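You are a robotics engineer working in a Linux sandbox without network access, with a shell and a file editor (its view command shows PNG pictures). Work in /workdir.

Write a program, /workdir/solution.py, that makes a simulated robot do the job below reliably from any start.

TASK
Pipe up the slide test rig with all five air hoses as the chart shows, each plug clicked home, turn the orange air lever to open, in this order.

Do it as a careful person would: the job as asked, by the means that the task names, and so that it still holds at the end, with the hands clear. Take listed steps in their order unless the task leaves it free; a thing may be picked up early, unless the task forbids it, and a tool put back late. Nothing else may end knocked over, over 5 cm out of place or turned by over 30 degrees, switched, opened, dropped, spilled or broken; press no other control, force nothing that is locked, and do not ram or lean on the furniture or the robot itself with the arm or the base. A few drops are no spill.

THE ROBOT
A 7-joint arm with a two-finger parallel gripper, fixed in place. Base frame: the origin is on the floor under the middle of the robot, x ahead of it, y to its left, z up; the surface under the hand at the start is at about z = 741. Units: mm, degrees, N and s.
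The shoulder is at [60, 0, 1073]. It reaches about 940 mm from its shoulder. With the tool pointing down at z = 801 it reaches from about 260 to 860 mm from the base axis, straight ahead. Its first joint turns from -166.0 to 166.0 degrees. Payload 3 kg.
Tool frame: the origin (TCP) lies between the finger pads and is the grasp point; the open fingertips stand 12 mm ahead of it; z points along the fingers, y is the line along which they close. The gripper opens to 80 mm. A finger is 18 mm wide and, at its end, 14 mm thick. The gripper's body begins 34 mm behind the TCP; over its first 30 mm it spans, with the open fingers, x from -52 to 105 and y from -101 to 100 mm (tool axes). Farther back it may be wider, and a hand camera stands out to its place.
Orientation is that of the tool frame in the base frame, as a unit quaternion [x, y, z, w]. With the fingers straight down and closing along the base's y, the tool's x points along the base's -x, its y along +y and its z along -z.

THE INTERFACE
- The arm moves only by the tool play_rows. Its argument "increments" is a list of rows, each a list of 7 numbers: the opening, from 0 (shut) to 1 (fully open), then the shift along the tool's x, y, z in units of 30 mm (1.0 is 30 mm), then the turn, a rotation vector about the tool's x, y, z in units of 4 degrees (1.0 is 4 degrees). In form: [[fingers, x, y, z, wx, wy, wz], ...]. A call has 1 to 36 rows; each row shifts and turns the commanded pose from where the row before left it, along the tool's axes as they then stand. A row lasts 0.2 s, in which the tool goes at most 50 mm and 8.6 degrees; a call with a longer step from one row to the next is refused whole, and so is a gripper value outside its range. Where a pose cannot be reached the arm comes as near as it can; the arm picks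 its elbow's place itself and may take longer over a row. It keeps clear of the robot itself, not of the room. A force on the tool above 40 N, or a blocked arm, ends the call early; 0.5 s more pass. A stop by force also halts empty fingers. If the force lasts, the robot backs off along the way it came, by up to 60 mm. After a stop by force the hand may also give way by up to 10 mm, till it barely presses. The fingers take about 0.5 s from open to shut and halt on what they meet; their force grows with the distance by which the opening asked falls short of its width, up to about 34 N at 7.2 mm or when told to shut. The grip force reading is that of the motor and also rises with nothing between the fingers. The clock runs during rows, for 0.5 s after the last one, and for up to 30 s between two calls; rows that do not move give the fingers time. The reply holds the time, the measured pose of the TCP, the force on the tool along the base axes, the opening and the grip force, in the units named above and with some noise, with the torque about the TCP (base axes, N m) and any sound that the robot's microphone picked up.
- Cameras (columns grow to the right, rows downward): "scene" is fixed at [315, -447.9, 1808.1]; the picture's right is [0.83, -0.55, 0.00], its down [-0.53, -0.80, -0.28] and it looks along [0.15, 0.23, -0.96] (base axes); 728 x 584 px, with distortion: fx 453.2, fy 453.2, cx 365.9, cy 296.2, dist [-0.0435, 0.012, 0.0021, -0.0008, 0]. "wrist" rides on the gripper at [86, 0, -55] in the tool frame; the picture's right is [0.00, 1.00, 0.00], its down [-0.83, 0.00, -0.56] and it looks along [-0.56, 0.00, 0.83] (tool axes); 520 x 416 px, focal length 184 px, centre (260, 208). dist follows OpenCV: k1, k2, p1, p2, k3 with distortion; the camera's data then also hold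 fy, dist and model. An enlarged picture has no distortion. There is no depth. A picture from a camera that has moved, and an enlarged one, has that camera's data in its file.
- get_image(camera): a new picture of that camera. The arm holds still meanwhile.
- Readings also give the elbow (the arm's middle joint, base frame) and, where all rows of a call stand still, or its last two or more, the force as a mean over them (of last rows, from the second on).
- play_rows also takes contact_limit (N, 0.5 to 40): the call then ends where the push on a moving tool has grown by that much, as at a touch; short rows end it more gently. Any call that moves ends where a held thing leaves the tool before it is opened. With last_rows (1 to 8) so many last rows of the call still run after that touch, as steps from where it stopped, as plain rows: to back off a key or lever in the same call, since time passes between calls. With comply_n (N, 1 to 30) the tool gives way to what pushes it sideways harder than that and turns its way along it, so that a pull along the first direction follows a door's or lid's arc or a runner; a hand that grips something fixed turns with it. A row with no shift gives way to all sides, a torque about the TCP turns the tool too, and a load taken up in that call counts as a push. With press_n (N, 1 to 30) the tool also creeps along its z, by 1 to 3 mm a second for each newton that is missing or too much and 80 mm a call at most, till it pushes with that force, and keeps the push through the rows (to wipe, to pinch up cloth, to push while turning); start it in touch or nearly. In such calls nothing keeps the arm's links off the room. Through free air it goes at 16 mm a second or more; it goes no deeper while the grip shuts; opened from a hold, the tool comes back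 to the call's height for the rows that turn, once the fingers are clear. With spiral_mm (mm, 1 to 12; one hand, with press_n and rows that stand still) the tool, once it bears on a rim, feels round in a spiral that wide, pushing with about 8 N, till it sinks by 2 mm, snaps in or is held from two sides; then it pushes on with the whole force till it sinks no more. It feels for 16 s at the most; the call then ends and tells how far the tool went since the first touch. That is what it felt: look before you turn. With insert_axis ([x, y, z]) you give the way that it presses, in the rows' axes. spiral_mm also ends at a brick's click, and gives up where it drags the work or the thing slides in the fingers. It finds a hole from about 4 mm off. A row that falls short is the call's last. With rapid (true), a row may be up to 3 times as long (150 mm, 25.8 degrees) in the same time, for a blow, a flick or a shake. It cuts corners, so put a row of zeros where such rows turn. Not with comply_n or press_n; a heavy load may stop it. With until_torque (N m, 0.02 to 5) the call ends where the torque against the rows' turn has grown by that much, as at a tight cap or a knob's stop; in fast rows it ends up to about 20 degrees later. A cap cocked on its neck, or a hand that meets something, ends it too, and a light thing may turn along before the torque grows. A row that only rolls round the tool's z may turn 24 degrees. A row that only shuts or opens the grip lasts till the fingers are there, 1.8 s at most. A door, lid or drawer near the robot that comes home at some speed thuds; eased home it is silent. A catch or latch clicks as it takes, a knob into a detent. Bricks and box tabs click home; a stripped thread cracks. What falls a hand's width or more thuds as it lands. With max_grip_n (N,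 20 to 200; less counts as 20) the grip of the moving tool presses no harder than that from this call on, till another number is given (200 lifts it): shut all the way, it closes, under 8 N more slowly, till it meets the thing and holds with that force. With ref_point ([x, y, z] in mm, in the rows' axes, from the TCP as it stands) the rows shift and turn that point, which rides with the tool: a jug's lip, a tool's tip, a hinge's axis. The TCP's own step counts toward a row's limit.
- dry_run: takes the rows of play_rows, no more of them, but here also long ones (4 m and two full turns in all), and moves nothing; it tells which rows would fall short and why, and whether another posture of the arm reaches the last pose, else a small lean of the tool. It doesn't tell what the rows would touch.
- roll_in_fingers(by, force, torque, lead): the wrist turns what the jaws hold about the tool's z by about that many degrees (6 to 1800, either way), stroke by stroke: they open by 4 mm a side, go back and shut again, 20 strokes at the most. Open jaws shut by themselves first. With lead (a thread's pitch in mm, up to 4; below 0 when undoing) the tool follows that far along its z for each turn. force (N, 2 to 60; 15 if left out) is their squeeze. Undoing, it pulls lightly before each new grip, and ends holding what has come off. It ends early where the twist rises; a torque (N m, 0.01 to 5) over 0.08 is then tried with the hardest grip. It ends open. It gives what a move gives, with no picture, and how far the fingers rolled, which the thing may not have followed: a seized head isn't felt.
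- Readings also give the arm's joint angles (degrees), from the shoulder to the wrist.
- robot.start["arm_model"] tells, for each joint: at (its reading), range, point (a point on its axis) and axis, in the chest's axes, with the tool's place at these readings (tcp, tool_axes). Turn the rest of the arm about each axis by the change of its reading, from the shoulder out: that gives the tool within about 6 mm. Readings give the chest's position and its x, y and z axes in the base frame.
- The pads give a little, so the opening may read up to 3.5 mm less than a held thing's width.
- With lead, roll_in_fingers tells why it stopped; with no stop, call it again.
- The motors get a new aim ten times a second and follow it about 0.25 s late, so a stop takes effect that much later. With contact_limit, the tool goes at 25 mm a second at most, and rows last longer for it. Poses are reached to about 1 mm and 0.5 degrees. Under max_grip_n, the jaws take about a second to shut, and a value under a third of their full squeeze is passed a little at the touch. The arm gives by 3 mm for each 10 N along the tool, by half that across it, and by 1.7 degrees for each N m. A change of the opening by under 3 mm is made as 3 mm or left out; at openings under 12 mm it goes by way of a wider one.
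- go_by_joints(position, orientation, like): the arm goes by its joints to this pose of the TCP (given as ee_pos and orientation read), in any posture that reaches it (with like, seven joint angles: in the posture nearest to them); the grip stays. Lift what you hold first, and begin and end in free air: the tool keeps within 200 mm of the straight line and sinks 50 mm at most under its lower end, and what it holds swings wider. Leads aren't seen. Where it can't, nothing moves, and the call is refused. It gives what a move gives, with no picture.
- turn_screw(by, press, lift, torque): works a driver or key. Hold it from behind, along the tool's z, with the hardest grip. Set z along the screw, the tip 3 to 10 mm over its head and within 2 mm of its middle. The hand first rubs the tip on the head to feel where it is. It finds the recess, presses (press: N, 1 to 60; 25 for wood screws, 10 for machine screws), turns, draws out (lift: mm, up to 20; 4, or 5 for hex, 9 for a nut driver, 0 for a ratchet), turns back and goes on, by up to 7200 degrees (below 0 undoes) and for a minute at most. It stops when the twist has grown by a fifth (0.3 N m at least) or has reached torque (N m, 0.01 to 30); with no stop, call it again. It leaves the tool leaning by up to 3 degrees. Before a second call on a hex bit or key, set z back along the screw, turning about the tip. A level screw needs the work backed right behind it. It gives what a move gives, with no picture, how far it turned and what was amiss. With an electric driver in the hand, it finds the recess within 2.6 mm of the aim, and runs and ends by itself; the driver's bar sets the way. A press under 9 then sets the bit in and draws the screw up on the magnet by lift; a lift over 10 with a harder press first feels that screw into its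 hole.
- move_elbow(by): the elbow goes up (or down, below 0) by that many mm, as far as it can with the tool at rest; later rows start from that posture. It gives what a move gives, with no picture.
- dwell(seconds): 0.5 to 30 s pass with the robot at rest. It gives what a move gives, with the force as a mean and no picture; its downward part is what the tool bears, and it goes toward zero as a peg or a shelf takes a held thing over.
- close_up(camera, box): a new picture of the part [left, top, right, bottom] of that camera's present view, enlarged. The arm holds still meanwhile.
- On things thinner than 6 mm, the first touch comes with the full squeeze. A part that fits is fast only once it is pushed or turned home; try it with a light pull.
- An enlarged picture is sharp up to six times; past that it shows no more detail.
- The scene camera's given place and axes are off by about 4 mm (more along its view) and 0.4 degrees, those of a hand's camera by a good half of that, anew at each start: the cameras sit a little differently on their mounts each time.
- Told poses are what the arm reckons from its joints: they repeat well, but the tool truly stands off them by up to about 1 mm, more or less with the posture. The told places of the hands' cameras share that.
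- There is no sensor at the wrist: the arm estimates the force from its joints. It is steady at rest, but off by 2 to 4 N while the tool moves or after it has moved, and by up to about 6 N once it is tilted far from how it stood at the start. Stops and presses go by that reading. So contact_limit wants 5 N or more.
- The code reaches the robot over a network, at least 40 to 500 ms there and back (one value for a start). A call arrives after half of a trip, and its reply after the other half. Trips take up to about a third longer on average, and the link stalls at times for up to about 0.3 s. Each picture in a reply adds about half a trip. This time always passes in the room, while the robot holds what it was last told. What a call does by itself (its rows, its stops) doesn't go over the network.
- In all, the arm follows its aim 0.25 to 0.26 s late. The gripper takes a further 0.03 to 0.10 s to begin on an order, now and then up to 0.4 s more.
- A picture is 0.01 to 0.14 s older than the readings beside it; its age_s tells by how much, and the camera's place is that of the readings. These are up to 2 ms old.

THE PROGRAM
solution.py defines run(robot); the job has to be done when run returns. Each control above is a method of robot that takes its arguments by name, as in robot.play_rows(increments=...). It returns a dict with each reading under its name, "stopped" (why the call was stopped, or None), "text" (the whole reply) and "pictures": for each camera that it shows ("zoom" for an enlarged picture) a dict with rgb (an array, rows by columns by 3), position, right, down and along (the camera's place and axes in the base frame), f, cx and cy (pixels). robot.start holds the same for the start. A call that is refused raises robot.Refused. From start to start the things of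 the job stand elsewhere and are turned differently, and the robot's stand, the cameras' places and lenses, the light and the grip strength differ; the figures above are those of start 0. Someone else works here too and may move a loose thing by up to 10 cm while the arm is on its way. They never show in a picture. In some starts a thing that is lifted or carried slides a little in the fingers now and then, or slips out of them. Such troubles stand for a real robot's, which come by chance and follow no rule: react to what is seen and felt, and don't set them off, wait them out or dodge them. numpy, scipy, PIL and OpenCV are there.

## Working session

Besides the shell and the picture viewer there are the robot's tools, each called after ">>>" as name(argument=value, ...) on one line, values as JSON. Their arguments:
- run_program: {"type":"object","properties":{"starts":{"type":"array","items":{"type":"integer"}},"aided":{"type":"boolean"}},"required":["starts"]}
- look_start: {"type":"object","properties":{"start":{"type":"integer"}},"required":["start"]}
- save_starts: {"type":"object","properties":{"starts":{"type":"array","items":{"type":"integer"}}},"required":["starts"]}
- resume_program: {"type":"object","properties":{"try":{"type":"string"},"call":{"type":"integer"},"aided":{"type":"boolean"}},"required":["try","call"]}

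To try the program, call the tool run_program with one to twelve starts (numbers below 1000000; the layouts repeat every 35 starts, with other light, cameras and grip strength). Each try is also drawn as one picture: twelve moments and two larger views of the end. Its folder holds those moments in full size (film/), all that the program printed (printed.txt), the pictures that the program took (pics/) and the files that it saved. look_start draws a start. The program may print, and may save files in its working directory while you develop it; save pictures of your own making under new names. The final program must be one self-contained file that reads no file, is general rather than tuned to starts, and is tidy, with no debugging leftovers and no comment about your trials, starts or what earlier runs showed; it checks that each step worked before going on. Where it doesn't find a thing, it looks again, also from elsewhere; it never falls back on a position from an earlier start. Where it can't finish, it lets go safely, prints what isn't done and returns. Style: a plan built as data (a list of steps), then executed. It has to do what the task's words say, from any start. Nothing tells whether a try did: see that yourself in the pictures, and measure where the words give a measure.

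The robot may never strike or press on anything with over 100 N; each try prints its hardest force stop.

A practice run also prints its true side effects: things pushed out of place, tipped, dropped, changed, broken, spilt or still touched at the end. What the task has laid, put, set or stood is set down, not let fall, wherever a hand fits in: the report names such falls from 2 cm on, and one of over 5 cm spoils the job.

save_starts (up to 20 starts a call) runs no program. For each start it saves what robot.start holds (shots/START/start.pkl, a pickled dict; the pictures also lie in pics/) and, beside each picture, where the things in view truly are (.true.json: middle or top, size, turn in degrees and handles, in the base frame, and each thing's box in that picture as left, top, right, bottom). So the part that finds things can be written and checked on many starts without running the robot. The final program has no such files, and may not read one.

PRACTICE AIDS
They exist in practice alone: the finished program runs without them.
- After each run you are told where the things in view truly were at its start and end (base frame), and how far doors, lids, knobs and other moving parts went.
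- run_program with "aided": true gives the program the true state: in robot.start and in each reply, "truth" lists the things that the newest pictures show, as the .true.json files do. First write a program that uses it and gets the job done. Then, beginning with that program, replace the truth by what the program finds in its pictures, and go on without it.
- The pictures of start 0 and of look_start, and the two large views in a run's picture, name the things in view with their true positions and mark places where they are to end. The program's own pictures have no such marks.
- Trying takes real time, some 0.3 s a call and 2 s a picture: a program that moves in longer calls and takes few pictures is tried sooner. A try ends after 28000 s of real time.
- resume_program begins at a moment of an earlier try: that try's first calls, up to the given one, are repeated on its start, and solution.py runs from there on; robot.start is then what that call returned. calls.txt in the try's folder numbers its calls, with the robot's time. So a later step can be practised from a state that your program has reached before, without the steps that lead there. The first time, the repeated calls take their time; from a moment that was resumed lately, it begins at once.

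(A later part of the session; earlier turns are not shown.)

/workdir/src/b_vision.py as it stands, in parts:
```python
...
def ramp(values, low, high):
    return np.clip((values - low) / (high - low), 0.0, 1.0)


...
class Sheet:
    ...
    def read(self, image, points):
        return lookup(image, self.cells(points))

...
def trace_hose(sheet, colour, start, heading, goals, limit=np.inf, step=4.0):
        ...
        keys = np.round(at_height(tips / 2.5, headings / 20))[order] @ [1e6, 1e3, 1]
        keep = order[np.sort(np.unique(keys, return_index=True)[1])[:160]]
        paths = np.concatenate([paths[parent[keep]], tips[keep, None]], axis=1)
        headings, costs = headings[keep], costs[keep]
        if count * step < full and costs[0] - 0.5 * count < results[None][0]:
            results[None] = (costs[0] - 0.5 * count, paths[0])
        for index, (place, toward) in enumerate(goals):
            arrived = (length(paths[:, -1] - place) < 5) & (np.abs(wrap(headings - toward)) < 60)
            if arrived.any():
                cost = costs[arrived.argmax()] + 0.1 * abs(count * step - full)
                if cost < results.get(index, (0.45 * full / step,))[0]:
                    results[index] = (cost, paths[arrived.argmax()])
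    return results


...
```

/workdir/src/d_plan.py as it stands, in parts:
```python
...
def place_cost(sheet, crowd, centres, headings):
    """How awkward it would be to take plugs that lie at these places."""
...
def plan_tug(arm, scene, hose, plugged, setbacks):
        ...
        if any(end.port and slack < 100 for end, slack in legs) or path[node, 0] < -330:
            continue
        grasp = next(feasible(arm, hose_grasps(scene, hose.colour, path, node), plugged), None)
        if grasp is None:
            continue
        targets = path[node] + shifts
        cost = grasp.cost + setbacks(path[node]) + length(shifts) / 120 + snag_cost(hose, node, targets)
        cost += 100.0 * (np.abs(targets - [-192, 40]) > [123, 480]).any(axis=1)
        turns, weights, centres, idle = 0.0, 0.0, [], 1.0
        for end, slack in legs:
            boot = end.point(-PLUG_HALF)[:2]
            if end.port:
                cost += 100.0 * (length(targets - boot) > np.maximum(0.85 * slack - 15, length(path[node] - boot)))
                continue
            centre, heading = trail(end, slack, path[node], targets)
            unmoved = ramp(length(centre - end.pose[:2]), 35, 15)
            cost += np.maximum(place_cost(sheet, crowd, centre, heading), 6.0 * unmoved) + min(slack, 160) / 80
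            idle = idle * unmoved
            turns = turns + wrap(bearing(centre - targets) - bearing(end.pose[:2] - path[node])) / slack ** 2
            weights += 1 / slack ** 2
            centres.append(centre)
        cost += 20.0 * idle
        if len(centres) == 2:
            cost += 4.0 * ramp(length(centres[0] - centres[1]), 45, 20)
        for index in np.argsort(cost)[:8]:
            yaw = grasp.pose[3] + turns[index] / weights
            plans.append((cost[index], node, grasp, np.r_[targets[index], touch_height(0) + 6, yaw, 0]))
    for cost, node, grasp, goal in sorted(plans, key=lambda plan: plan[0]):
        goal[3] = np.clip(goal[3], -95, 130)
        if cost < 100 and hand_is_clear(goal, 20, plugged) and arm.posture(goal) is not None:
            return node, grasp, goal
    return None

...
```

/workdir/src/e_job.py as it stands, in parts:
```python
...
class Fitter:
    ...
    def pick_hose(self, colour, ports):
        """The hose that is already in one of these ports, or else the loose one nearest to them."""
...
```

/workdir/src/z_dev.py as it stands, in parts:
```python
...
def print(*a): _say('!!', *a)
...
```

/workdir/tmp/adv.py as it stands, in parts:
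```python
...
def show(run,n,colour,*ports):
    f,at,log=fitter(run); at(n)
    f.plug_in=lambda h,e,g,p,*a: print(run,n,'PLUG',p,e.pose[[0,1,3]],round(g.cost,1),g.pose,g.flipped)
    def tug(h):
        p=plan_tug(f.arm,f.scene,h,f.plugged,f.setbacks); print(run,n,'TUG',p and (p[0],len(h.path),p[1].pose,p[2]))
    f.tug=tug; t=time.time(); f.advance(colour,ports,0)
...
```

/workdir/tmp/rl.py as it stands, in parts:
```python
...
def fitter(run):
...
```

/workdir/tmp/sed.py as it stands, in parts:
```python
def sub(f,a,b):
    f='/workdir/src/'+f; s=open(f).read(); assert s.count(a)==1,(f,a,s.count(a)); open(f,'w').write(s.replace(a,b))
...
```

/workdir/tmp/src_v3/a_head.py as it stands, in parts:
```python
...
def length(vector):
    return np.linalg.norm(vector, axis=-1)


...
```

```bash
cd /workdir; cat src/e_job.py
```

```text
# --------------------------------------------------------------------- job

SURVEY_POSE = np.array([-91.0, 30.0, TABLE_Z + 366.0, 0.0, -22.0])
TABLE_LOW, TABLE_HIGH = (-380, -500), (0, 560)
CLEAR_Z = RIG_TOP + 20.0
CARRY_Z = PORT_Z + 24.0
PORT_VIEWS = [(-50, 0, 35, (-70, 70)), (-50, 0, -35, (-70, 70)), (-55, -190, 0, (-250, -170)),
              (-50, 270, 0, (170, 350))]


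def changed(pose, **parts):
    """A copy of a tool pose with some of a, u, z, yaw and tilt replaced."""
    return np.array([parts.get(name, value) for name, value in zip(("a", "u", "z", "yaw", "tilt"), pose)], float)


class Fitter:
    """Carries out the steps of the plan."""

    def __init__(self, robot):
        self.arm = Arm(robot)
        self.plugged = {}
        self.failed_at = []
        self.way_back = []
        self.scene = None

    # Finding the rig.

    def find_rig(self):
        arm = self.arm
        pictures = itertools.chain(arm.robot.start["pictures"].values(), self.look_around())
        frame = next(filter(None, (find_mat(View(picture, Frame())) for picture in pictures)), None)
        if frame is None:
            raise Setback("the mat in front of the rig is not to be seen")
        arm.frame = frame
        arm.swing(changed(SURVEY_POSE, z=SURVEY_POSE[2] + 40))
        arm.frame = find_mat(View(arm.call("get_image", camera="wrist")["pictures"]["wrist"], Frame())) or frame

    def look_around(self):
        arm = self.arm
        for azimuth in (0, -50, 50):
            arm.swing(np.r_[400 * unit(azimuth), TABLE_Z + 450, azimuth, -15])
            for camera in ("wrist", "scene"):
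                yield arm.call("get_image", camera=camera)["pictures"][camera]

    def measure_ports(self):
        """Fit the rig's place and the hand camera's mount to the ports, seen from several sides."""
        arm = self.arm
        sightings = []
        for index, (a, u, yaw, span) in enumerate([(-170, 0, 0, (-70, 70)), *PORT_VIEWS]):
            arm.travel([a, u, CLEAR_Z + (50 if index == 0 else 0), yaw, 14], opening=80, rest=1)
            view = arm.look_at(lattice([0], [span[0] - 45, span[1] + 45], [PORT_Z - 25, PORT_Z + 25]))
            if index == 0:
                shift = find_port_row(view)
                if shift is None:
                    raise Setback("the valve block's ports are not to be seen")
                arm.frame = arm.frame.moved(*shift, 0.0)
                view = arm.view(view.picture)
            for port in (u for u in PORTS.values() if span[0] <= u <= span[1]):
                bore = find_bore(view, port, 6)
                if bore is not None:
                    sightings.append((view.picture, port, view.project(bore)))
            arm.frame, arm.mount, misfit = adjust(arm.frame, arm.mount, sightings) if index > 1 else (
                arm.frame, arm.mount, 0)
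        if len(sightings) < 12 or misfit > 2.0:
            raise Setback("the ports could not be measured")

    # Looking at the table.

    def rise(self):
        pose = self.arm.pose
        return [changed(pose, z=CLEAR_Z)] if pose[2] < CLEAR_Z else []

    def survey(self, aside=0.0):
        """Look over the whole table, and note which ports hold their plugs."""
        arm, pose = self.arm, changed(SURVEY_POSE, u=SURVEY_POSE[1] + aside)
        arm.move(*self.rise(), pose, rest=1)
        if np.abs(arm.reading["joint angles"])[[2, 4]].max() > 40 or length(arm.pose - pose) > 5:
            arm.swing(pose)
        self.scene = Scene(arm.look_wide(), TABLE_LOW, TABLE_HIGH, PORT_COLOURS)
        self.plugged = {end.port: end for ends in self.scene.ends.values() for end in ends if end.port}

    def is_home(self, port):
        return port in self.plugged and self.plugged[port].pose[0] > SEATED_A - 2.2

    def look_down(self, place, yaw):
        """Look straight down on a place from near by, so that heights do not mislead."""
        arm = self.arm
        poses = [np.r_[place + 72 * unit(turn), TABLE_Z + 145, turn, -10] for turn in (yaw, yaw / 2, 0)]
        pose = next((pose for pose in poses if arm.posture(pose) is not None), np.r_[place, TABLE_Z + 145, 0, 0])
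        arm.travel(pose, opening=40, rest=1)
        view = arm.look_at(at_height(place + 72 * unit(np.arange(0, 360, 30)), HOSE_Z))
        return Scene(view, np.round(place) - 90, np.minimum(np.round(place) + 90, [0, np.inf]), {})

    def setbacks(self, places):
        return sum(3.0 * (length(places - other) < 15) for other in self.failed_at)

    # Handling plugs and hoses.

    def take(self, options):
        """Come straight down on the best of these grasps and shut the jaws."""
        arm = self.arm
        tried = []
        for grasp in feasible(arm, options, self.plugged):
            pose = grasp.pose
            if len(tried) < 6 and all(length(pose[3:] - other) > 1 for other in tried):
                tried.append(pose[3:])
                if arm.can_follow(changed(pose, z=CLEAR_Z), pose):
                    break
        else:
            raise Setback("the hand cannot get there" if options else "there is no room for the jaws")
        arm.travel(changed(pose, z=CLEAR_Z), changed(pose, z=pose[2] + 45), changed(pose, z=pose[2] + 14),
                   pace=(48, 40, 16), opening=grasp.opening)
        self.lower(pose)
        if arm.pose[2] > pose[2] + 6:
            raise Setback("a finger came down on something")
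        if not arm.grip(0):
            arm.move(changed(arm.pose, z=arm.pose[2] + 0.7))
            arm.grip(0)
        self.way_back = []
        return grasp

    def lower(self, pose):
        """Come down the last few millimetres to a pose, stopping at a touch."""
        self.arm.move(changed(pose, z=pose[2] + 4), pose, pace=(5, 1.1), contact_limit=6)

    def carry(self, *poses, **options):
        """Lift what is held, bring it far enough from the rig to turn it, and go through the poses."""
        start = self.arm.pose
        lifted = changed(start, z=CARRY_Z)
        turning = np.linspace(start[3], poses[0][3], 12)
        for a in np.arange(start[0], start[0] - 130, -10):
            if all(hand_is_clear(changed(lifted, a=a, yaw=yaw), 14, ()) for yaw in turning):
                break
        backed = changed(lifted, a=a)
        share = min(30 / max(length(poses[0][:2] - backed[:2]), 1), 1)
        turned = changed(backed + share * (poses[0] - backed), yaw=poses[0][3])
        self.way_back = self.way_back or [turned, backed, lifted, changed(start, z=start[2] + 14)]
        self.arm.travel(lifted, backed, *[turned] * (self.arm.posture(turned) is not None), *poses, pace=30, **options)

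    def set_down(self, pose, opening, run_up=0.0):
        """Carry what is held to a pose on the table, the last `run_up` mm forward, and let go of it."""
        self.carry(np.r_[pose[:2] - run_up * unit(pose[3]), CARRY_Z, pose[3:]], changed(pose, z=pose[2] + 14))
        self.lower(pose)
        self.arm.grip(opening)

    def tug(self, hose):
        """Draw a hose along the table so that its plugs can be taken."""
        plan = plan_tug(self.arm, self.scene, hose, self.plugged, self.setbacks)
        if plan is None:
            raise Setback(f"the {hose.colour} hose offers no hold")
        node, grasp, goal = plan
        self.failed_at.append(grasp.pose[:2])
        scene = self.look_down(grasp.pose[:2], grasp.pose[3])
        path, node = retrace(scene.sheet, hose, node)
        self.take([option for option in hose_grasps(scene, hose.colour, path, node)
                   if abs(option.pose[3] - grasp.pose[3]) < 60 and option.cost < grasp.cost + 4])
        if not 0.8 < self.arm.width < 4.2:
            raise Setback(f"the jaws are not cleanly on the {hose.colour} hose")
        self.set_down(goal, 20)
        self.failed_at.pop()

    def turn_round(self, hose, end):
        """Lay down a plug that is held the wrong way round, pointing more nearly to the rig."""
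        yaws = np.arange(-120, 166, 15)
        spots = free_spots(self.scene, hose, end, end.pose[:2], yaws + 180, self.setbacks)
        tilt = self.arm.aim[4]
        options = [Grasp(cost, np.array([a, u, touch_height(tilt) + 1.5, heading - 180, tilt]), 22)
                   for cost, a, u, heading in spots]
        spot = next(feasible(self.arm, options, self.plugged), None)
        if spot is None:
            raise Setback(f"there is no room to turn the {hose.colour} plug round")
        self.set_down(spot.pose, 22)

    def lay_ready(self, hose, end, hold, port):
        """Lay the held plug on a free spot near its port, to be taken anew."""
        old_tilt, tilt = np.clip(-hold.turn[1], 0, 20), best_tilt(port)
        for _, a, u, heading in free_spots(self.scene, hose, end, np.array([-100, PORTS[port]]),
                                           np.arange(-45, 46, 15), self.setbacks):
            laid = hold.tool(np.r_[[a, u] + PLUG_HALF * unit(heading), PLUG_Z + 0.5], heading, old_tilt)
            laid[2] = max(laid[2], touch_height(old_tilt) + 1.0)
            anew = np.r_[[a, u] + HOLD_AT * unit(heading), touch_height(tilt), heading, tilt]
            if all(hand_is_clear(pose, 22, self.plugged) and self.arm.posture(pose) is not None
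                   for pose in (laid, anew)):
                return self.set_down(laid, 22, run_up=50)
        raise Setback(f"there is no room to lay the {hose.colour} plug down")

    def plug_in(self, hose, end, grasp, port, limit):
        """Take one plug, by a grasp that costs less than `limit`, and push it home in its port."""
        arm, colour = self.arm, hose.colour
        self.failed_at.append(end.pose[:2])
        scene = self.look_down(end.pose[:2], grasp.pose[3])
        near = [other for other in scene.ends[colour]
                if length(other.pose[:2] - end.pose[:2]) < (12 if end.seen else 45)
                and (end.seen or length(other.pose[:2] - hose.ends[0].pose[:2]) > 12)]
        if not near:
            raise Setback(f"the {colour} plug is not where it was expected")
        plug = min(near, key=lambda other: length(other.pose[:2] - end.pose[:2]))
        stub = trace_hose(scene.sheet, colour, plug.point(-PLUG_HALF - 1)[:2], plug.pose[3] + 180, [], 40)[None][1]
        grasp = self.take([option for option in plug_grasps(scene, colour, plug, stub, port) if option.cost < limit])
        if not 9.5 < arm.width < 13:
            raise Setback(f"the jaws are not cleanly on the {colour} plug")
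        if grasp.flipped:
            return self.turn_round(hose, end)
        hold = Hold.as_planned(arm.pose)
        if hold.tilt_for(port) is not None:
            hold = self.insert(colour, port, hold)
        if hold is not None:
            self.lay_ready(hose, end, hold, port)
        self.failed_at.pop()

    def sight(self, colour, port, hold):
        """How the plug sits in the jaws and where the port's bore is, from one picture."""
        arm = self.arm
        expected = hold.plug(arm.pose)
        view = arm.look_at(np.vstack([lattice([0], PORTS[port] + np.array([-9, 9]), [PORT_Z - 9, PORT_Z + 9]),
                                      expected[:3] + lattice([-28], [-10, 10], [-10, 8])]))
        plug, sharpness = fit_plug(view, colour, expected, [3.5, 1, 2.5, 1.5, 6], held=True)
        if sharpness < 0.55 or abs(plug[4] - expected[4]) > 8 or length(plug[:3] - expected[:3]) > 5:
            plug, sharpness = fit_plug(view, colour, plug, [3.5, 1, 2.5, 1.5, 6], held=True)
        if sharpness < 0.4:
            raise Setback(f"the {colour} plug is not to be seen properly in the jaws")
        bore = find_bore(view, PORTS[port], 3.5)
        return Hold(arm.pose, plug), np.array([0, PORTS[port], PORT_Z]) if bore is None else bore

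    def insert(self, colour, port, hold):
        """Carry the held plug to the port and push till it clicks; else give how it is still held."""
        arm = self.arm
        front = hold.tool([-38, PORTS[port], PORT_Z - 2], 0, hold.tilt_for(port))
        self.carry(changed(front, a=-110, z=CARRY_Z), front, rest=1)
        for _ in range(2):
            if arm.width < 9:
                raise Setback(f"the {colour} plug slipped out of the jaws")
            hold, bore = self.sight(colour, port, hold)
            if hold.tilt_for(port) is None:
                break
            home = hold.tool(bore + [SEATED_A + PLUG_HALF, 0, 0.7], 0, hold.tilt_for(port))
            if self.push(home):
                return None
            arm.travel(changed(home, a=home[0] - 20), front, pace=10, loaded=True, rest=1)
        return hold

    def push(self, home):
        """Push the held plug to the pose `home`, and past it till it clicks; then let go."""
        arm = self.arm
        arm.heard("snap")
        if not arm.move(changed(home, a=home[0] - 15), changed(home, a=home[0] - 5), pace=(10, 2.5)):
            return False
        if arm.pose[0] < home[0] - 8.3:
            return False
        for depth in (8.0, 11.0):
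            arm.move(changed(home, a=home[0] + depth), pace=2.5, loaded=True)
            if arm.heard("snap"):
                arm.move(changed(arm.aim, a=arm.pose[0] - 1), pace=5, loaded=True)
                arm.grip(22)
                return True
            if arm.force[0] < -26 or arm.reading["stopped"]:
                break
        return False

    def reseat(self, port):
        """Push home a plug that sticks in its port but has not clicked."""
        arm, plug = self.arm, self.plugged[port].pose
        pose = np.array([plug[0] + HOLD_AT, PORTS[port], PORT_Z + 7, 0, best_tilt(port)])
        arm.travel(changed(pose, a=-80, z=CLEAR_Z), changed(pose, z=CLEAR_Z), changed(pose, z=pose[2] + 25), opening=22)
        arm.move(pose, pace=5, contact_limit=6)
        arm.grip(0)
        if not 9.5 < arm.width < 14:
            raise Setback(f"the jaws are not cleanly on the plug in {port}")
        hold = Hold(arm.pose, plug)
        arm.travel(changed(arm.pose, a=-68), pace=8)
        if self.insert(PORT_COLOURS[port], port, hold) is not None:
            raise Setback(f"the plug in {port} does not click home")

    def let_go(self):
        """Take back whatever is in the jaws the way it came, put it down, and raise the hand."""
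        arm = self.arm
        if arm.opening == 0:
            if arm.width > 0.8 and self.way_back:
                pose, above = arm.pose, self.way_back[-1]
                arm.move(changed(pose, a=min(pose[0], -110), z=CARRY_Z), *self.way_back, pace=20)
                self.lower(changed(above, z=above[2] - 13))
            arm.grip(min(max(arm.width + 10, 22), 80))
        if self.rise():
            arm.move(*self.rise(), pace=25)

    # The steps of the plan.

    def pick_hose(self, colour, ports):
        """The hose that is already in one of these ports, or else the loose one nearest to them."""
        hoses = [hose for hose in self.scene.hoses(colour) if all(end.port in (None, *ports) for end in hose.ends)]
        if not hoses:
            raise Setback(f"no {colour} hose is to be seen")
        middle = np.mean([PORTS[port] for port in ports])
        return min(hoses, key=lambda hose: (all(end.port is None for end in hose.ends),
                                            abs(hose.path[:, 1].mean() - middle) + 100 * (not hose.whole)))

    def advance(self, colour, ports, patience):
        """Do the one next thing that brings this hose nearer to its ports."""
        for port in ports:
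            if port in self.plugged and not self.is_home(port):
                return self.reseat(port)
        hose = self.pick_hose(colour, ports)
        options = []
        for end, port in assign_ports(hose, ports):
            grasps = plug_grasps(self.scene, colour, end, hose.leaving(end)[:10], port)
            for grasp in itertools.islice(feasible(self.arm, grasps, self.plugged), 1):
                cost = grasp.cost if end.seen else GOOD_ENOUGH - 1
                cost += self.setbacks(end.pose[:2]) + snag_cost(hose, hose.node(end), np.array([-110, PORTS[port]]))
                if cost < GOOD_ENOUGH + patience:
                    options.append((cost + 2.5 * crosses_itself(hose, end, port), end, grasp, port))
        if not options:
            return self.tug(hose)
        _, end, grasp, port = min(options, key=lambda option: option[0])
        return self.plug_in(hose, end, grasp, port, GOOD_ENOUGH + patience + 0.5)

    def connect(self, colour, *ports):
        for attempt in range(24):
            try:
                if self.scene is None:
                    self.survey((0, 0, 0, 0, 90, -90)[attempt % 6])
                if all(self.is_home(port) for port in ports):
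                    return
                self.advance(colour, ports, max(attempt - 7, 0))
            except Setback as setback:
                print(f"{' - '.join(ports)}: {setback}")
                self.let_go()
            self.scene = None
        raise Setback(f"the {colour} hose could not be plugged into {' and '.join(ports)}")

    def check_hoses(self):
        """Put right whatever has come out again."""
        for _ in range(4):
            undone = [hose for hose in CHART if not all(self.is_home(port) for port in hose[1:])]
            if not undone:
                return
            for hose in undone:
                self.connect(*hose)
        raise Setback("the plugs do not all stay home")

    def lever_angle(self):
        """How far the lever is turned from shut, as seen from above, or None."""
        arm = self.arm
        arm.travel(*self.rise(), np.r_[LEVER_PIVOT + [-20, -10], LEVER_Z + 110, 0, -10], opening=80, rest=1)
        view = arm.look_at(at_height(LEVER_PIVOT + 75 * unit(np.arange(0, 360, 30)), LEVER_Z))
        angles = np.arange(-20.0, 111)
        spokes = LEVER_PIVOT + np.arange(20, 52, 4)[:, None, None] * unit(-90 - angles)
        orange = view.sample("orange", at_height(spokes, LEVER_Z - 2)).mean(axis=0)
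        return angles[orange > 0.85 * orange.max()].mean() if orange.max() > 0.6 else None

    def open_lever(self):
        arm = self.arm

        def grip_at(angle):
            return np.r_[LEVER_PIVOT + LEVER_ARM * unit(-90 - angle), LEVER_Z, 90 - angle, 0]

        for _ in range(4):
            angle = self.lever_angle()
            if angle is None:
                continue
            if angle > 84:
                arm.move(SURVEY_POSE)
                return
            arm.travel(changed(grip_at(angle), z=LEVER_Z + 60), changed(grip_at(angle), z=LEVER_Z + 30), opening=32)
            arm.move(grip_at(angle), pace=5, contact_limit=8)
            arm.grip(0)
            arm.move(*[grip_at(turned) for turned in np.linspace(angle, 92, 16)[1:]])
            arm.grip(32)
            arm.move(changed(arm.pose, z=LEVER_Z + 60), pace=20)
        raise Setback("the lever is not seen to be open")


PLAN = [("find_rig",),
        ("measure_ports",),
        *[("connect", *hose) for hose in CHART],
        ("check_hoses",),
        ("open_lever",)]


def run(robot):
    fitter = Fitter(robot)
    for index, (action, *details) in enumerate(PLAN):
        try:
            getattr(fitter, action)(*details)
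        except Setback as setback:
            fitter.let_go()
            print(f"Stopped: {setback}. Not done:", "; ".join(" ".join(step) for step in PLAN[index:]))
            return
    print("All five hoses are plugged in and the air lever is open.")
```

```bash
cd /workdir; cat src/z_dev.py; cat tmp/rl.py tmp/adv.py tmp/sv.py tmp/pc.py tmp/brief.sh tmp/mk.sh tmp/sed.py; ls runs
```

```text
# ===== development only =====
import pickle as _pickle, time as _time, functools as _ft, traceback as _tb
np.set_printoptions(precision=1, suppress=True, linewidth=220)
_LOG = []
_ST = {'t': 0.0, 'n': 0, 'truth': None}
_TXT = []
_print = print
def _say(*a):
    _TXT.append(' '.join(map(str, (f"[{_ST['t']:.0f}s c{len(_LOG)}]", *a))))
    if _ST.get('echo'): _print(_TXT[-1])
def print(*a): _say('!!', *a)
class _Rec:
    def __init__(s, r): s._r = r; s.start = r.start; s.Refused = r.Refused
    def __getattr__(s, name):
        def f(**kw):
            rep = getattr(s._r, name)(**kw)
            _ST['t'] = rep.get('time', _ST['t']); _ST['n'] += len(rep.get('pictures') or {})
            if rep.get('truth'): _ST['truth'] = rep['truth']
            c = dict(rep); c['pictures'] = {k: {**p, 'rgb': None} for k, p in (rep.get('pictures') or {}).items()}
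            _LOG.append((name, kw, c))
            heard = [l for l in rep['text'].splitlines() if l.startswith('heard')]
            if rep['stopped'] or (heard and heard != ['heard: snap']): _say('   ', name, str(rep['stopped'])[:70], heard, 'F', rep.get('contact_force'))
            return rep
        return f
def _wrap(cls, name, before=None, after=None):
    g = getattr(cls, name)
    @_ft.wraps(g)
    def f(self, *a, **k):
        if before: before(self, *a, **k)
        r = g(self, *a, **k)
        if after: after(self, r, *a, **k)
        return r
    setattr(cls, name, f)
def _flat(view, low, high):
    P = at_height(mesh(np.arange(low[0], high[0]), np.arange(low[1], high[1])), HOSE_Z)
    return cv2.remap(view.picture['rgb'], view.project(P).astype('f4'), None, cv2.INTER_LINEAR)
_SV = []
def _after_survey(self, r, *a):
    sc = self.scene; _ST['fitter'] = self; _ST['survey_truth'] = _ST['truth']
    im = _flat(sc.sheet.view, TABLE_LOW, (25, TABLE_HIGH[1]))
    for c, es in sc.ends.items():
        for e in es:
            p = sc.sheet.view.cast(np.array([e.point(22), e.point(36)]), HOSE_Z)
            sc.sheet.draw(im, p, 2, (0, 255, 255) if e.port else (255, 0, 255))
    _SV.append([im, f"{len(_SV)} c{len(_LOG)}"])
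    _say(f'survey {len(_SV)-1}', ' '.join(f"{c[0]}:" + ','.join(f"{e.port}({e.pose[0]:.0f})" if e.port else f"({e.pose[0]:.0f} {e.pose[1]:.0f} {e.pose[3]:.0f})" for e in es) for c, es in sc.ends.items()))
_wrap(Fitter, 'survey', after=_after_survey)
def _after_pick(self, h, *a):
    self.scene.sheet.draw(_SV[-1][0], h.path, 1, (255, 255, 255))
    for p in h.path[h.covered]: self.scene.sheet.draw(_SV[-1][0], p + 5 * unit(np.arange(0, 361, 45)), 1, (255, 0, 255))
    if not h.whole: _say('hose not whole', [e.seen for e in h.ends])
_wrap(Fitter, 'pick_hose', after=_after_pick)
def _b_plug(self, hose, end, grasp, port, *a):
    _say('PLUG', hose.colour, port, end.pose[[0, 1, 3]], f'cost {grasp.cost:.1f}', grasp.pose, grasp.flipped)
    _SV[-1][1] += ' plug ' + port
    self.scene.sheet.draw(_SV[-1][0], end.pose[:2] + 26 * unit(np.arange(0, 361, 20)), 1, (255, 255, 255))
_wrap(Fitter, 'plug_in', before=_b_plug)
_wrap(Fitter, 'tug', before=lambda self, h, *a: _say('TUG', h.colour))
def _b_down(self, pose, *a, **k):
    _say('  set down', pose); _SV[-1][1] += ' down'
    self.scene.sheet.draw(_SV[-1][0], np.array([self.arm.pose[:2], pose[:2]]), 2, (255, 128, 255))
_wrap(Fitter, 'set_down', before=_b_down)
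_wrap(Fitter, 'take', after=lambda self, g, o: _say(f'  took cost {g.cost:.1f}', g.pose, f'open {g.opening:.0f} dz {self.arm.pose[2]-g.pose[2]:.1f} w', self.arm.width, 'j', np.array(self.arm.reading['joint angles']).round()))
_wrap(Fitter, 'sight', after=lambda self, r, c, port, e: _say('  sight', r[0].plug(self.arm.pose) - np.r_[self.arm.pose[:4], 0], f'tilt {self.arm.pose[4]:.0f}', 'bore', r[1][1:] - [PORTS[port], PORT_Z], 'w', self.arm.width))
def _after_move(self, r, *poses, **k):
    if k.get('pace') in (2.5, (10, 2.5)): _ST.setdefault('push', []).append(f"{poses[-1][0]-_ST['home'][0]:.0f}:" + str(np.r_[(self.pose - _ST['home'])[[0, 2]], self.force[[0, 2]]]))
_wrap(Arm, 'move', after=_after_move)
_wrap(Fitter, 'push', before=lambda self, h: _ST.update(home=h, push=[]), after=lambda self, r, h: _say('  push', r, *_ST['push']))
_wrap(Fitter, 'measure_ports', after=lambda self, r: _say('frame', self.arm.frame.origin, round(self.arm.frame.yaw, 2), 'mount', self.arm.mount))
_wrap(Fitter, 'lay_ready', before=lambda self, *a: _say('  LAY READY'))
_wrap(Fitter, 'reseat', before=lambda self, p: _say('RESEAT', p))
_wrap(Fitter, 'lever_angle', after=lambda self, r: _say('lever', r))
_wrap(Arm, 'can_follow', after=lambda self, r, *p: r or _say('  dry run fails', p[-1]))
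_wrap(Arm, 'swing', before=lambda self, p: _say('  swing', self.reading['joint angles']))
_run = run
def run(robot):
    t0 = _time.time()
    try:
        _run(_Rec(robot))
    except Exception:
        print(_tb.format_exc()[-1500:])
    _say('END real', round(_time.time() - t0), 'cpu', round(_time.process_time()))
    verdict = ''
    if _ST['truth'] and _ST.get('fitter'):
        fr = _ST['fitter'].arm.frame; got = []
        things = _ST.get('survey_truth') or []
        plugs = [x for x in things if 'plug' in x['name']]
        for x in plugs:
            p = fr.from_base(x['centre']); port = min(PORTS, key=lambda k: abs(PORTS[k] - p[1]))
            got.append((x['name'].split()[0], port if abs(PORTS[port] - p[1]) < 4 and p[0] > -15.5 and p[2] > 775 else '?'))
        pairs = sorted((a[0], *sorted((a[1], b[1]))) for a, b in zip(got[::2], got[1::2]))
        verdict = 'PAIRS OK' if pairs == sorted((c, *sorted(ps)) for c, *ps in CHART) else f'PAIRS {pairs}'
    _print(verdict, _TXT[-2][:150].replace('All five hoses are plugged in and the air lever is open.', 'done'), '| surveys', len(_SV), 'tugs', sum('TUG' in l for l in _TXT), 'setbacks', sum('!!' in l for l in _TXT) - 1, 'pops', sum('pop' in l for l in _TXT), 'lay', sum('LAY' in l for l in _TXT))
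    if type(robot).__name__ == 'Replay': return
    open('log.txt', 'w').write('\n'.join(_TXT) + '\n')
    _pickle.dump(({k: v for k, v in robot.start.items() if k != 'pictures'}, _LOG), open('log.pkl', 'wb'))
    ims = []
    for im, label in _SV:
        im = cv2.resize(im[::-1, ::-1], None, fx=0.62, fy=0.62, interpolation=cv2.INTER_AREA)
        cv2.putText(im, label, (5, im.shape[0] - 6), 0, 0.55, (0, 0, 255), 2); ims.append(im)
    if ims:
        ims += [ims[0] * 0] * (-len(ims) % 3)
        cv2.imwrite('surveys.png', np.vstack([np.hstack(ims[k:k + 3]) for k in range(0, len(ims), 3)])[:, :, ::-1])
exec(open('/workdir/tmp/dev.py').read())
import re,os
def load(run):
    start,log=pickle.load(open(f'/workdir/runs/{run}/log.pkl','rb'))
    files=[f for f in sorted(glob.glob(f'/workdir/runs/{run}/pics/*.png'),key=lambda f:int(os.path.basename(f).split('_')[0])) if not os.path.basename(f).startswith('000')]
    k=0
    for name,kw,rep in log:
        for cam,p in rep['pictures'].items():
            p['file']=files[k]; k+=1
    assert k==len(files),(k,len(files))
    start['pictures']={c:{**json.load(open(f'/workdir/runs/{run}/pics/000_{c}.json')),'rgb':cv2.imread(f'/workdir/runs/{run}/pics/000_{c}.png')[:,:,::-1].copy()} for c in ('scene','wrist')}
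    return start,log
def pic(rep):
    p=list(rep['pictures'].values())[0]
    return {**p,'rgb':cv2.imread(p['file'])[:,:,::-1].copy()}
def text(run):
    f=f'/workdir/runs/{run}/log.txt'
    return open(f if os.path.exists(f) else f.replace('log.txt','printed.txt')).read()
class Dummy:
    class Refused(Exception): pass
    def __init__(s,start): s.start=start
def fitter(run):
    start,log=load(run); T=text(run)
    m=re.search(r'frame \[(.*?)\] (\S+) mount \[(.*?)\]',T); o=np.array(m[1].split(),float)
    f=Fitter(Dummy(start)); f.arm.frame=Frame(o[0],o[1],float(m[2]),o[2]); f.arm.mount=np.array(m[3].split(),float)
    calls={int(n):int(c) for c,n in re.findall(r'c(\d+)[^\]]*\] survey (\d+)',T)}
    def at(n):
        c=calls[n]; l,r=pic(log[c-2][2]),pic(log[c-1][2])
        f.scene=Scene(f.arm.view({**l,'rgb':np.hstack([l['rgb'],r['rgb']])}),TABLE_LOW,TABLE_HIGH,PORT_COLOURS)
        f.plugged={e.port:e for es in f.scene.ends.values() for e in es if e.port}
    return f,at,log
exec(open('/workdir/tmp/rl.py').read())
def show(run,n,colour,*ports):
    f,at,log=fitter(run); at(n)
    f.plug_in=lambda h,e,g,p,*a: print(run,n,'PLUG',p,e.pose[[0,1,3]],round(g.cost,1),g.pose,g.flipped)
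    def tug(h):
        p=plan_tug(f.arm,f.scene,h,f.plugged,f.setbacks); print(run,n,'TUG',p and (p[0],len(h.path),p[1].pose,p[2]))
    f.tug=tug; t=time.time(); f.advance(colour,ports,0)
if __name__=='__main__':
    for r in ('015_start6','015_start3','015_start11','015_start28'):
        show(r,0,'yellow','B4','OPEN B'); show(r,0,'yellow','A4','OPEN A')
    show('015_start6',5,'yellow','A4','OPEN A'); show('015_start6',7,'yellow','B4','OPEN B'); show('015_start6',9,'yellow','B4','OPEN B'); show('015_start11',10,'yellow','B4','OPEN B');show('015_start11',16,'red','P','AIR')
import sys,cv2,numpy as np
ims=[]
for a in sys.argv[1:]:
    run,ns=a.split(':'); im=cv2.imread(f'/workdir/runs/{run}/surveys.png'); W=im.shape[1]//3; H=251
    for n in ns.split(','):
        r=list(map(int,n.split('-'))); 
        for k in range(r[0],r[-1]+1):
            t=im[k//3*H:k//3*H+H,k%3*W:k%3*W+W].copy()
            if t.shape[0]<H: continue
            cv2.putText(t,run.split('start')[1],(W-50,H-6),0,0.6,(0,0,0),2); ims.append(t)
ims+=[ims[0]*0]*(-len(ims)%3)
cv2.imwrite('/workdir/tmp/m.png',np.vstack([np.hstack(ims[k:k+3]) for k in range(0,len(ims),3)]))
exec(open('/workdir/tmp/rl.py').read())
# usage: run:call,call ... shows the newest picture at or before each call
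ims=[]
for a in sys.argv[1:]:
    run,ns=a.split(':'); start,log=load(run)
    for n in ns.split(','):
        k=int(n)-1
        while not log[k][2]['pictures']: k-=1
        im=cv2.resize(pic(log[k][2])['rgb'],(455,364),interpolation=cv2.INTER_AREA); cv2.putText(im,f'{run.split("start")[1]} c{k+1}',(5,20),0,0.6,(255,0,255),2); ims.append(im)
save(ims,4)
#!/bin/bash
# compact view of a run's log
grep -v "sight\|push True\|swing\|frame\|hose not whole" /workdir/runs/$1/log.txt | sed -E 's/ j \[.*//; s/ +/ /g; s/\[ /[/g; s/(A2|A4|B2|B4|P|AIR|SHUT [AB]|OPEN [AB])\(-1[1234]\),?//g; s/\.[0-9]?([] ])/\1/g; s/stopped in row//; s/the force on the tool//' | cut -c1-${2:-150}
#!/bin/bash
cd /workdir
if [ "$1" = clean ]; then cat src/[a-y]_*.py > solution.py; else cat src/[a-z]_*.py > solution.py; fi
python3 -c "import ast;ast.parse(open('solution.py').read())" && wc -l solution.py
def sub(f,a,b):
    f='/workdir/src/'+f; s=open(f).read(); assert s.count(a)==1,(f,a,s.count(a)); open(f,'w').write(s.replace(a,b))
def between(f,a,b,new):
    f='/workdir/src/'+f; s=open(f).read(); i=s.index(a); j=s.index(b,i) if b else len(s); open(f,'w').write(s[:i]+new+s[j:])
H,V,A,P,J,Z='a_head.py','b_vision.py','c_arm.py','d_plan.py','e_job.py','z_dev.py'
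002_start1
004_start6
005_start6
006_start6
007_start6
008_start6
009_start11
009_start28
009_start4
009_start6
010_start11
010_start4
010_start6
011_start6
012_start6
013_start6
014_start6
015_start11
015_start28
015_start3
015_start6
016_start1
016_start10
016_start11
016_start22
016_start24
016_start31
016_start6
016_start8
```

```bash
cd /workdir; python3 tmp/sv.py 016_start1:0-11; tmp/brief.sh 016_start1 | head -70
```

```text
[21s c15] survey 0 b:(-109 310 -71),(-76 -127 73),(-68 325 -70),(-33 -138 66) y:(-197 -73 104),(-156 -63 99),(-169 91 -83) r:(-215 -155 -89),(-259 -15
[21s c15] PLUG yellow OPEN B [-155 -63 99] cost 0 [-154 -70 757 99 12 ] False
[33s c21] took cost 0 [-154 -70 757 100 12 ] open 21 dz 0 w 11.7
[49s c31] survey 1 b:(-75 -127 73),(-109 310 -70),(-68 325 -70),(-33 -138 66) y:(-195 -72 108),(-161 93 -71) r:(-259 -156 -89),(-215 -155 -88)
[49s c31] TUG yellow
[60s c37] took cost 0 [-184 -107 753 -72 0 ] open 17 dz 1 w 2.5
[60s c37] set down [-210 -254 760 -95 0 ]
[70s c43] survey 2 b:(-110 310 -71),(-75 -126 74),(-68 324 -70),(-34 -138 66) y:(-211 -216 79),(-170 91 -86) r:(-215 -155 -89),(-259 -156 -89)
[70s c43] PLUG yellow B4 [-210 -216 79] cost 0 [-211 -223 757 79 12 ] False
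[80s c49] took cost 0 [-212 -224 757 80 12 ] open 21 dz -0 w 11.6
[94s c58] survey 3 b:(-75 -126 75),(-109 310 -70),(-67 325 -70),(-34 -137 66) y:(-161 93 -71) r:(-215 -155 -88),(-259 -156 -89)
[94s c58] PLUG yellow A4 [-175 99 -74] cost 47 [-177 106 757 -44 12 ] False
[98s c60] !! A4 - OPEN A: the hand cannot get there
[100s c63] survey 4 b:(-74 -126 75),(-109 310 -70),(-68 325 -70),(-34 -137 67) y:(-161 93 -71) r:(-215 -155 -87),(-259 -157 -88)
[100s c63] TUG yellow
[110s c68] play_rows  6:  changed by as much as was aske [] F [-0.4, -0.5, 1]
[111s c69] took cost 0 [-225 299 753 -68 0 ] open 17 dz 1 w 2.6
[111s c69] set down [-205 407 760 -78 0 ]
[120s c75] survey 5 b:(-109 310 -70),(-74 -126 75),(-67 325 -70),(-34 -137 68) y:(-176 193 -81),(-195 182 -84) r:(-214 -155 -88),(-258 -156 -89)
[120s c75] TUG yellow
[131s c81] took cost 2 [-224 422 753 -51 0 ] open 37 dz 1 w 3.2
[131s c81] set down [-283 474 760 -41 0 ]
[142s c88] survey 6 b:(-74 -126 75),(-109 310 -71),(-68 325 -70),(-34 -137 69) y:(-190 258 -63) r:(-259 -157 -90),(-215 -155 -87)
[142s c88] PLUG yellow OPEN A [-304 504 138] cost 0 [-299 499 756 138 5 ] False
[148s c90] !! A4 - OPEN A: the yellow plug is not where it was expected
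[153s c93] survey 7 b:(-109 310 -70),(-68 324 -70),(-74 -126 74),(-34 -137 68) y:(-203 251 -75) r:(-259 -156 -89),(-215 -155 -88)
[153s c93] TUG yellow
[158s c95] !! A4 - OPEN A: the hand cannot get there
[161s c98] survey 8 b:(-75 -127 75),(-109 310 -71),(-68 325 -71),(-34 -138 67) y:(-190 258 -62) r:(-215 -155 -88),(-259 -157 -90)
[161s c98] PLUG yellow A4 [-190 258 -62] cost 3 [-190 258 757 -20 12 ] False
[165s c100] !! A4 - OPEN A: the yellow plug is not where it was expected
[168s c103] survey 9 b:(-109 310 -71),(-74 -126 75),(-68 325 -70),(-34 -137 68) y:(-190 258 -63) r:(-259 -157 -88),(-215 -155 -88)
[168s c103] TUG yellow
[177s c108] play_rows  5:  changed by as much as was aske [] F [0.0, -0.8, 2]
[178s c109] took cost 12 [-209 290 753 90 0 ] open 26 dz 5 w 2.4
[178s c109] set down [-227 182 760 130 0 ]
[188s c115] survey 10 b:(-109 310 -71),(-75 -127 75),(-68 324 -71),(-34 -137 68) y:(-204 255 -91),(-202 152 -46) r:(-259 -157 -88),(-215 -155 -88)
[188s c115] PLUG yellow A4 [-201 152 -46 ] cost 2 [-204 154 757 -4 12 ] False
[198s c121] took cost 1 [-202 152 757 -15 12 ] open 33 dz -0 w 12.0
[210s c130] survey 11 b:(-74 -126 75),(-109 310 -70),(-68 324 -70),(-34 -137 68) y:(-193 276 45) r:(-257 -157 -88),(-216 -155 -88)
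[210s c130] PLUG yellow OPEN A [-192 275 45] cost 0 [-197 270 757 45 12 ] False
[219s c135] play_rows  7:  changed by as much as was aske [] F [0.4, -0.6, 0]
[220s c136] took cost 0 [-197 270 757 46 12 ] open 21 dz -0 w 11.6
[235s c146] survey 12 b:(-109 310 -71),(-75 -126 75),(-68 325 -70),(-34 -137 68) y: r:(-216 -155 -88),(-257 -156 -88)
[235s c146] PLUG blue B2 [-74 -126 75] cost 2 [-75 -129 757 33 12 ] False
[245s c152] took cost 2 [-75 -130 757 33 12 ] open 42 dz 0 w 11.6
[248s c154] LAY READY
[248s c154] set down [-115 -9 758 -0 9]
[256s c160] survey 13 b:(-109 310 -70),(-106 -7 23),(-68 325 -70),(-17 -140 45) y: r:(-257 -157 -89),(-216 -155 -87)
[256s c160] PLUG blue B2 [-105 -6 22] cost 0 [-112 -9 756 22 9 ] False
[265s c166] took cost 0 [-111 -10 756 22 9 ] open 21 dz 0 w 11.6
[278s c176] survey 14 b:(-109 310 -70),(-67 324 -70),(-18 -139 43) y: r:(-216 -155 -89),(-257 -157 -88)
[278s c176] TUG blue
[289s c182] took cost 0 [-165 -160 753 108 0 ] open 17 dz 1 w 2.8
[289s c182] set down [-184 -50 760 65 0 ]
[298s c188] survey 15 b:(-109 310 -70),(-65 -139 -11),(-68 324 -70) y: r:(-257 -157 -89),(-216 -155 -88)
[298s c188] PLUG blue SHUT B [-65 -139 -11] cost 0 [-72 -138 757 -11 12 ] False
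[308s c194] took cost 0 [-71 -138 757 -10 12 ] open 21 dz 0 w 11.6
[321s c204] survey 16 b:(-68 324 -70),(-109 310 -70) y: r:(-257 -156 -87),(-216 -154 -88)
[321s c204] PLUG blue A2 [-109 310 -70] cost 0 [-111 316 756 -70 9 ] False
[331s c210] took cost 0 [-111 314 756 -70 9 ] open 21 dz 0 w 11.7
[344s c219] survey 17 b:(-66 319 46) y: r:(-257 -157 -88),(-217 -155 -88)
[344s c219] PLUG blue SHUT A [-65 319 46] cost 0 [-69 315 757 31 12 ] False
[354s c225] took cost 0 [-68 314 757 31 12 ] open 26 dz -0 w 11.6
[366s c234] survey 18 b: y: r:(-216 -155 -89),(-257 -157 -88)
[366s c234] PLUG red AIR [-216 -155 -88] cost 2 [-216 -151 757 -46 20 ] False
[376s c240] took cost 1 [-216 -149 757 -58 20 ] open 33 dz 1 w 11.4
[381s c242] LAY READY
[381s c242] set down [-119 350 761 1 14]
[390s c248] survey 19 b: y: r:(-257 -156 -90),(-109 358 25)
```

View /workdir/tmp/m.png

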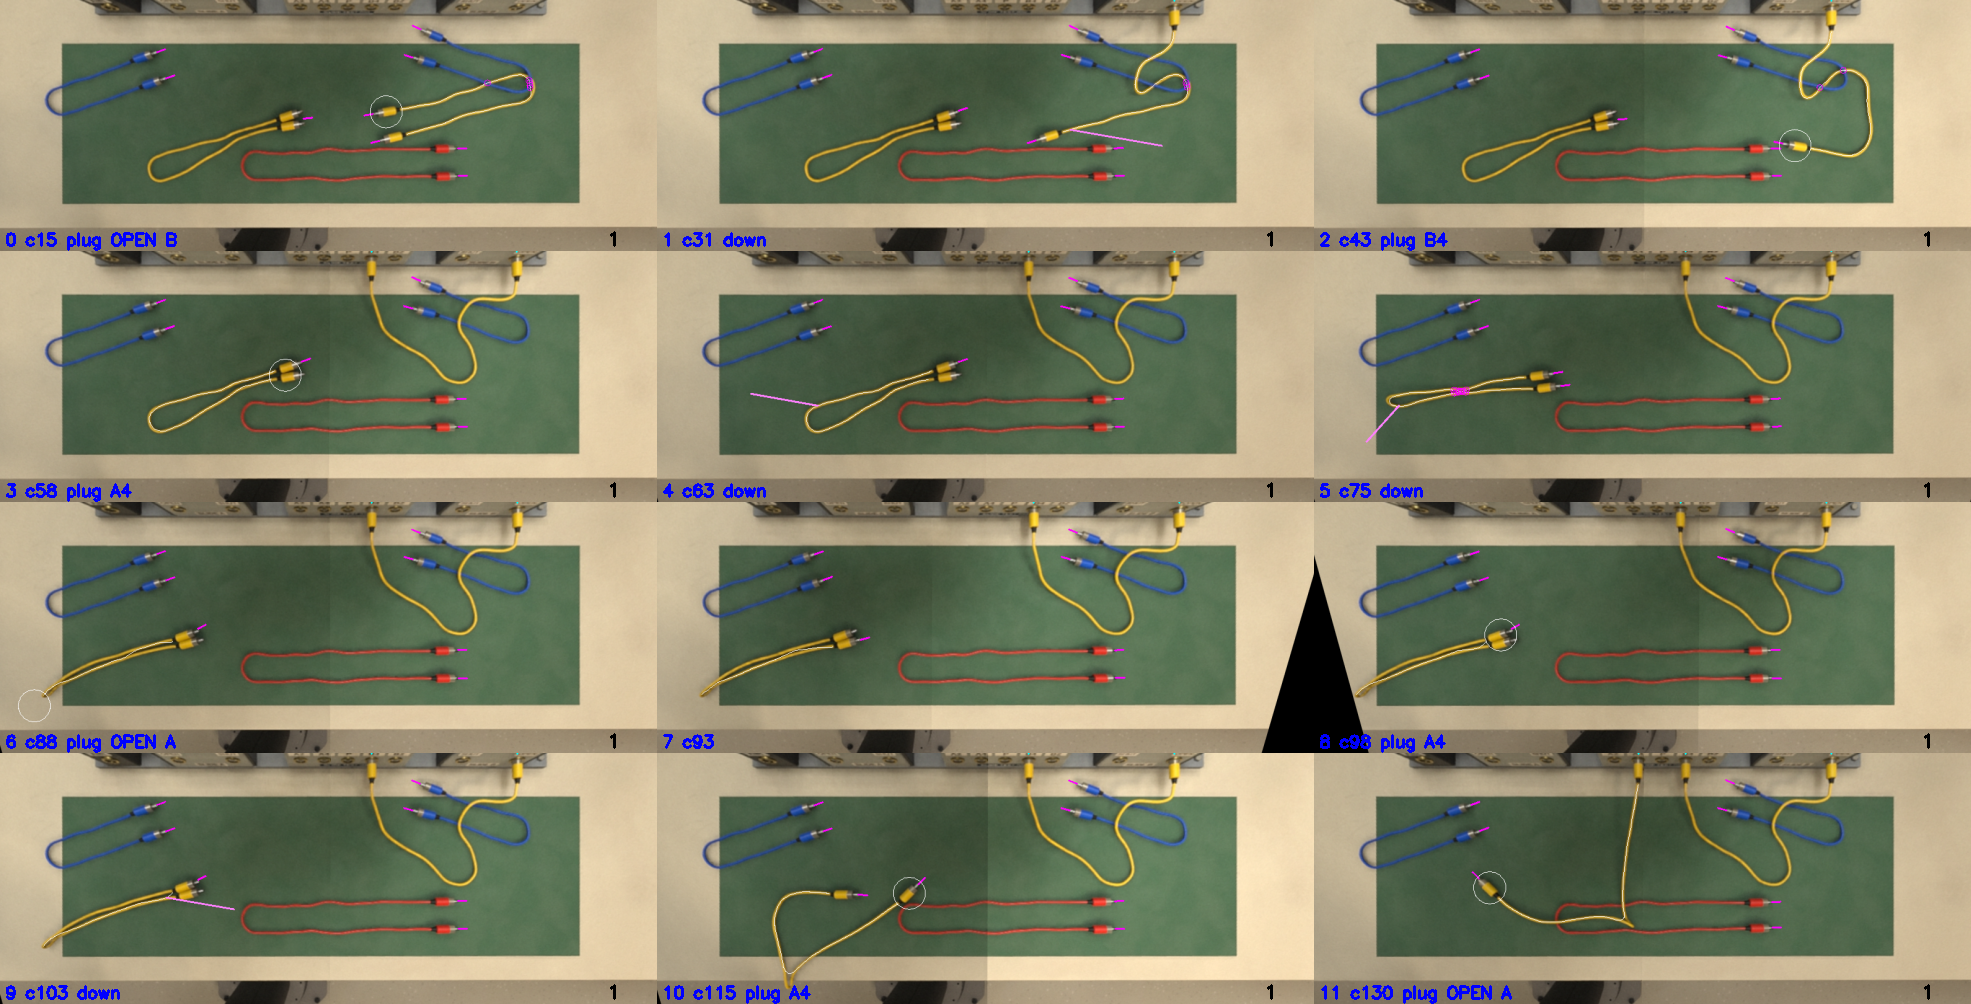

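```bash
cd /workdir; cat > tmp/e.py <<'EOF'
exec(open('/workdir/tmp/sed.py').read())
sub(P,"""        turns, weights, centres, idle = 0.0, 0.0, [], 1.0
""","""        turns, weights, centres, awkward, idle = 0.0, 0.0, [], [], 1.0
""")
sub(P,"""            cost += np.maximum(place_cost(sheet, crowd, centre, heading), 6.0 * unmoved) + min(slack, 160) / 80
""","""            awkward.append(np.maximum(place_cost(sheet, crowd, centre, heading), 6.0 * unmoved) + min(slack, 160) / 80)
""")
sub(P,"""        cost += 20.0 * idle
        if len(centres) == 2:
            cost += 4.0 * ramp(length(centres[0] - centres[1]), 45, 20)
""","""        cost += 20.0 * idle + np.min(awkward, axis=0)
        if len(centres) == 2:
            cost += 0.6 * np.max(awkward, axis=0) + 12.0 * ramp(length(centres[0] - centres[1]), 45, 25)
""")
EOF
python3 tmp/e.py; tmp/mk.sh; cat > tmp/a.py <<'EOF'
exec(open('/workdir/tmp/adv.py').read().split("if __name__")[0])
for n in (3,5,6,7,8): show('016_start1',n,'yellow','A4','OPEN A')
f,at,log=fitter('016_start1')
for n in (6,8):
    at(n); h=f.pick_hose('yellow',('A4','OPEN A')); print(len(h.path),h.whole,[ (e.pose,e.seen) for e in h.ends], h.path[::6])
EOF
python3 tmp/a.py
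```

```text
1457 solution.py
016_start1 3 TUG (48, 115, array([-224.8,  299. ,  754.5,  -64.5,    0. ]), array([-205.7,  407.4,  760.2,  -74.7,    0. ]))
016_start1 5 TUG (51, 117, array([-207.2,  418.7,  754.5,   33.1,    0. ]), array([-291.5,  489.4,  760.2,   49.2,    0. ]))
016_start1 6 TUG None
016_start1 7 TUG None
016_start1 8 TUG None
5 True [(array([-203. ,  251.2,  747.5,  -74.6,    0. ]), True), (array([-189.8,  257.9,  747.5,  -62.6,    0. ]), True)] [[-209.8  276.2]]
5 True [(array([-202.8,  251.4,  747.5,  -76.5,    0. ]), True), (array([-190. ,  257.9,  747.5,  -62.5,    0. ]), True)] [[-208.8  277.4]]
```

```bash
cd /workdir; cat > tmp/e.py <<'EOF'
exec(open('/workdir/tmp/sed.py').read())
sub(P,"12.0 * ramp(length(centres[0] - centres[1]), 45, 25)","14.0 * ramp(length(centres[0] - centres[1]), 75, 30)")
sub(V,"            if arrived.any():\n","            if arrived.any() and count * step > 0.5 * full:\n")
EOF
python3 tmp/e.py; tmp/mk.sh; cat >> tmp/a.py <<'EOF'
for n in range(0,12): 
    try: show('016_start31',n,'blue','B2','SHUT B')
    except Exception as e: print(n,e)
EOF
python3 tmp/a.py
```

```text
1457 solution.py
016_start1 3 TUG (45, 115, array([-220.2,  288. ,  754.5,  -75.5,    0. ]), array([-239.3,  396.3,  760.2,  -77.9,    0. ]))
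016_start1 5 TUG (30, 117, array([-200.2,  335.2,  754.5,   89.4,    0. ]), array([-213.2,  409.1,  760.2,   89.8,    0. ]))
016_start1 6 TUG (54, 116, array([-278.9,  480.3,  754.5,  -51.3,    0. ]), array([-313.3,  509.2,  760.2,  -46.4,    0. ]))
016_start1 7 TUG (54, 116, array([-277.3,  477.9,  754.5,  -54.7,    0. ]), array([-299.8,  516.8,  760.2,  -52.9,    0. ]))
016_start1 8 TUG (60, 116, array([-279.1,  484.1,  754.5,  -51.3,    0. ]), array([-313.6,  513. ,  760.2,  -46.2,    0. ]))
116 False [(array([-189.8,  257.9,  747.5,  -62.6,    0. ]), True), (array([-203. ,  251.2,  747.5,  -74.6,    0. ]), True)] [[-201.2  281.1]
 [-212.7  301.5]
 [-216.7  325.1]
 [-223.8  348. ]
 [-231.   370.9]
 [-239.9  393.2]
 [-248.4  415.6]
 [-258.5  437.3]
 [-266.3  460. ]
 [-278.9  480.3]
 [-279.8  482.2]
 [-267.2  461.9]
 [-259.   439.4]
 [-249.5  417.3]
 [-240.   395.3]
 [-231.7  372.8]
 [-222.5  350.6]
 [-217.   327.3]
 [-211.4  303.9]
 [-209.3  280.2]]
116 False [(array([-190. ,  257.9,  747.5,  -62.5,    0. ]), True), (array([-202.8,  251.4,  747.5,  -76.5,    0. ]), True)] [[-201.5  281.9]
 [-212.   303.1]
 [-217.7  326.3]
 [-223.7  349.4]
 [-231.9  372. ]
 [-240.1  394.5]
 [-249.   416.8]
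 [-259.2  438.5]
 [-267.1  461.2]
 [-277.5  482.7]
 [-279.1  484.1]
 [-267.3  463.3]
 [-259.7  440.6]
 [-250.1  418.6]
 [-240.6  396.5]
 [-232.6  373.9]
 [-225.   351.1]
 [-216.8  328.7]
 [-211.9  305.2]
 [-209.4  281.3]]
016_start31 0 TUG (63, 79, array([-172.5, -197.4,  754.5,  -35.8,    0. ]), array([-207.2, -394.3,  760.2,  -60.4,    0. ]))
016_start31 1 PLUG SHUT B [-174.4 -103.6   95.5] 0.0 [-173.7 -110.6  757.1   95.5   12. ] False
016_start31 2 PLUG SHUT B [-173.  -103.4   92. ] 0.0 [-172.7 -110.4  757.1   92.    12. ] False
016_start31 3 PLUG SHUT B [-169.5 -103.1   85.8] 0.3 [-170.  -108.8  757.1  100.8   12. ] False
016_start31 4 PLUG SHUT B [-169.4 -103.1   85.7] 0.3 [-169.9 -108.8  757.1  100.7   12. ] False
016_start31 5 PLUG SHUT B [-169.7 -102.8   87.1] 0.2 [-170.  -108.6  757.1  102.1   12. ] False
016_start31 6 PLUG B2 [-219.7 -103.    89.8] 0.0 [-219.7 -110.   757.1   89.8   12. ] False
7 zero-size array to reduction operation minimum which has no identity
8 zero-size array to reduction operation minimum which has no identity
9 zero-size array to reduction operation minimum which has no identity
10 zero-size array to reduction operation minimum which has no identity
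11 zero-size array to reduction operation minimum which has no identity
```

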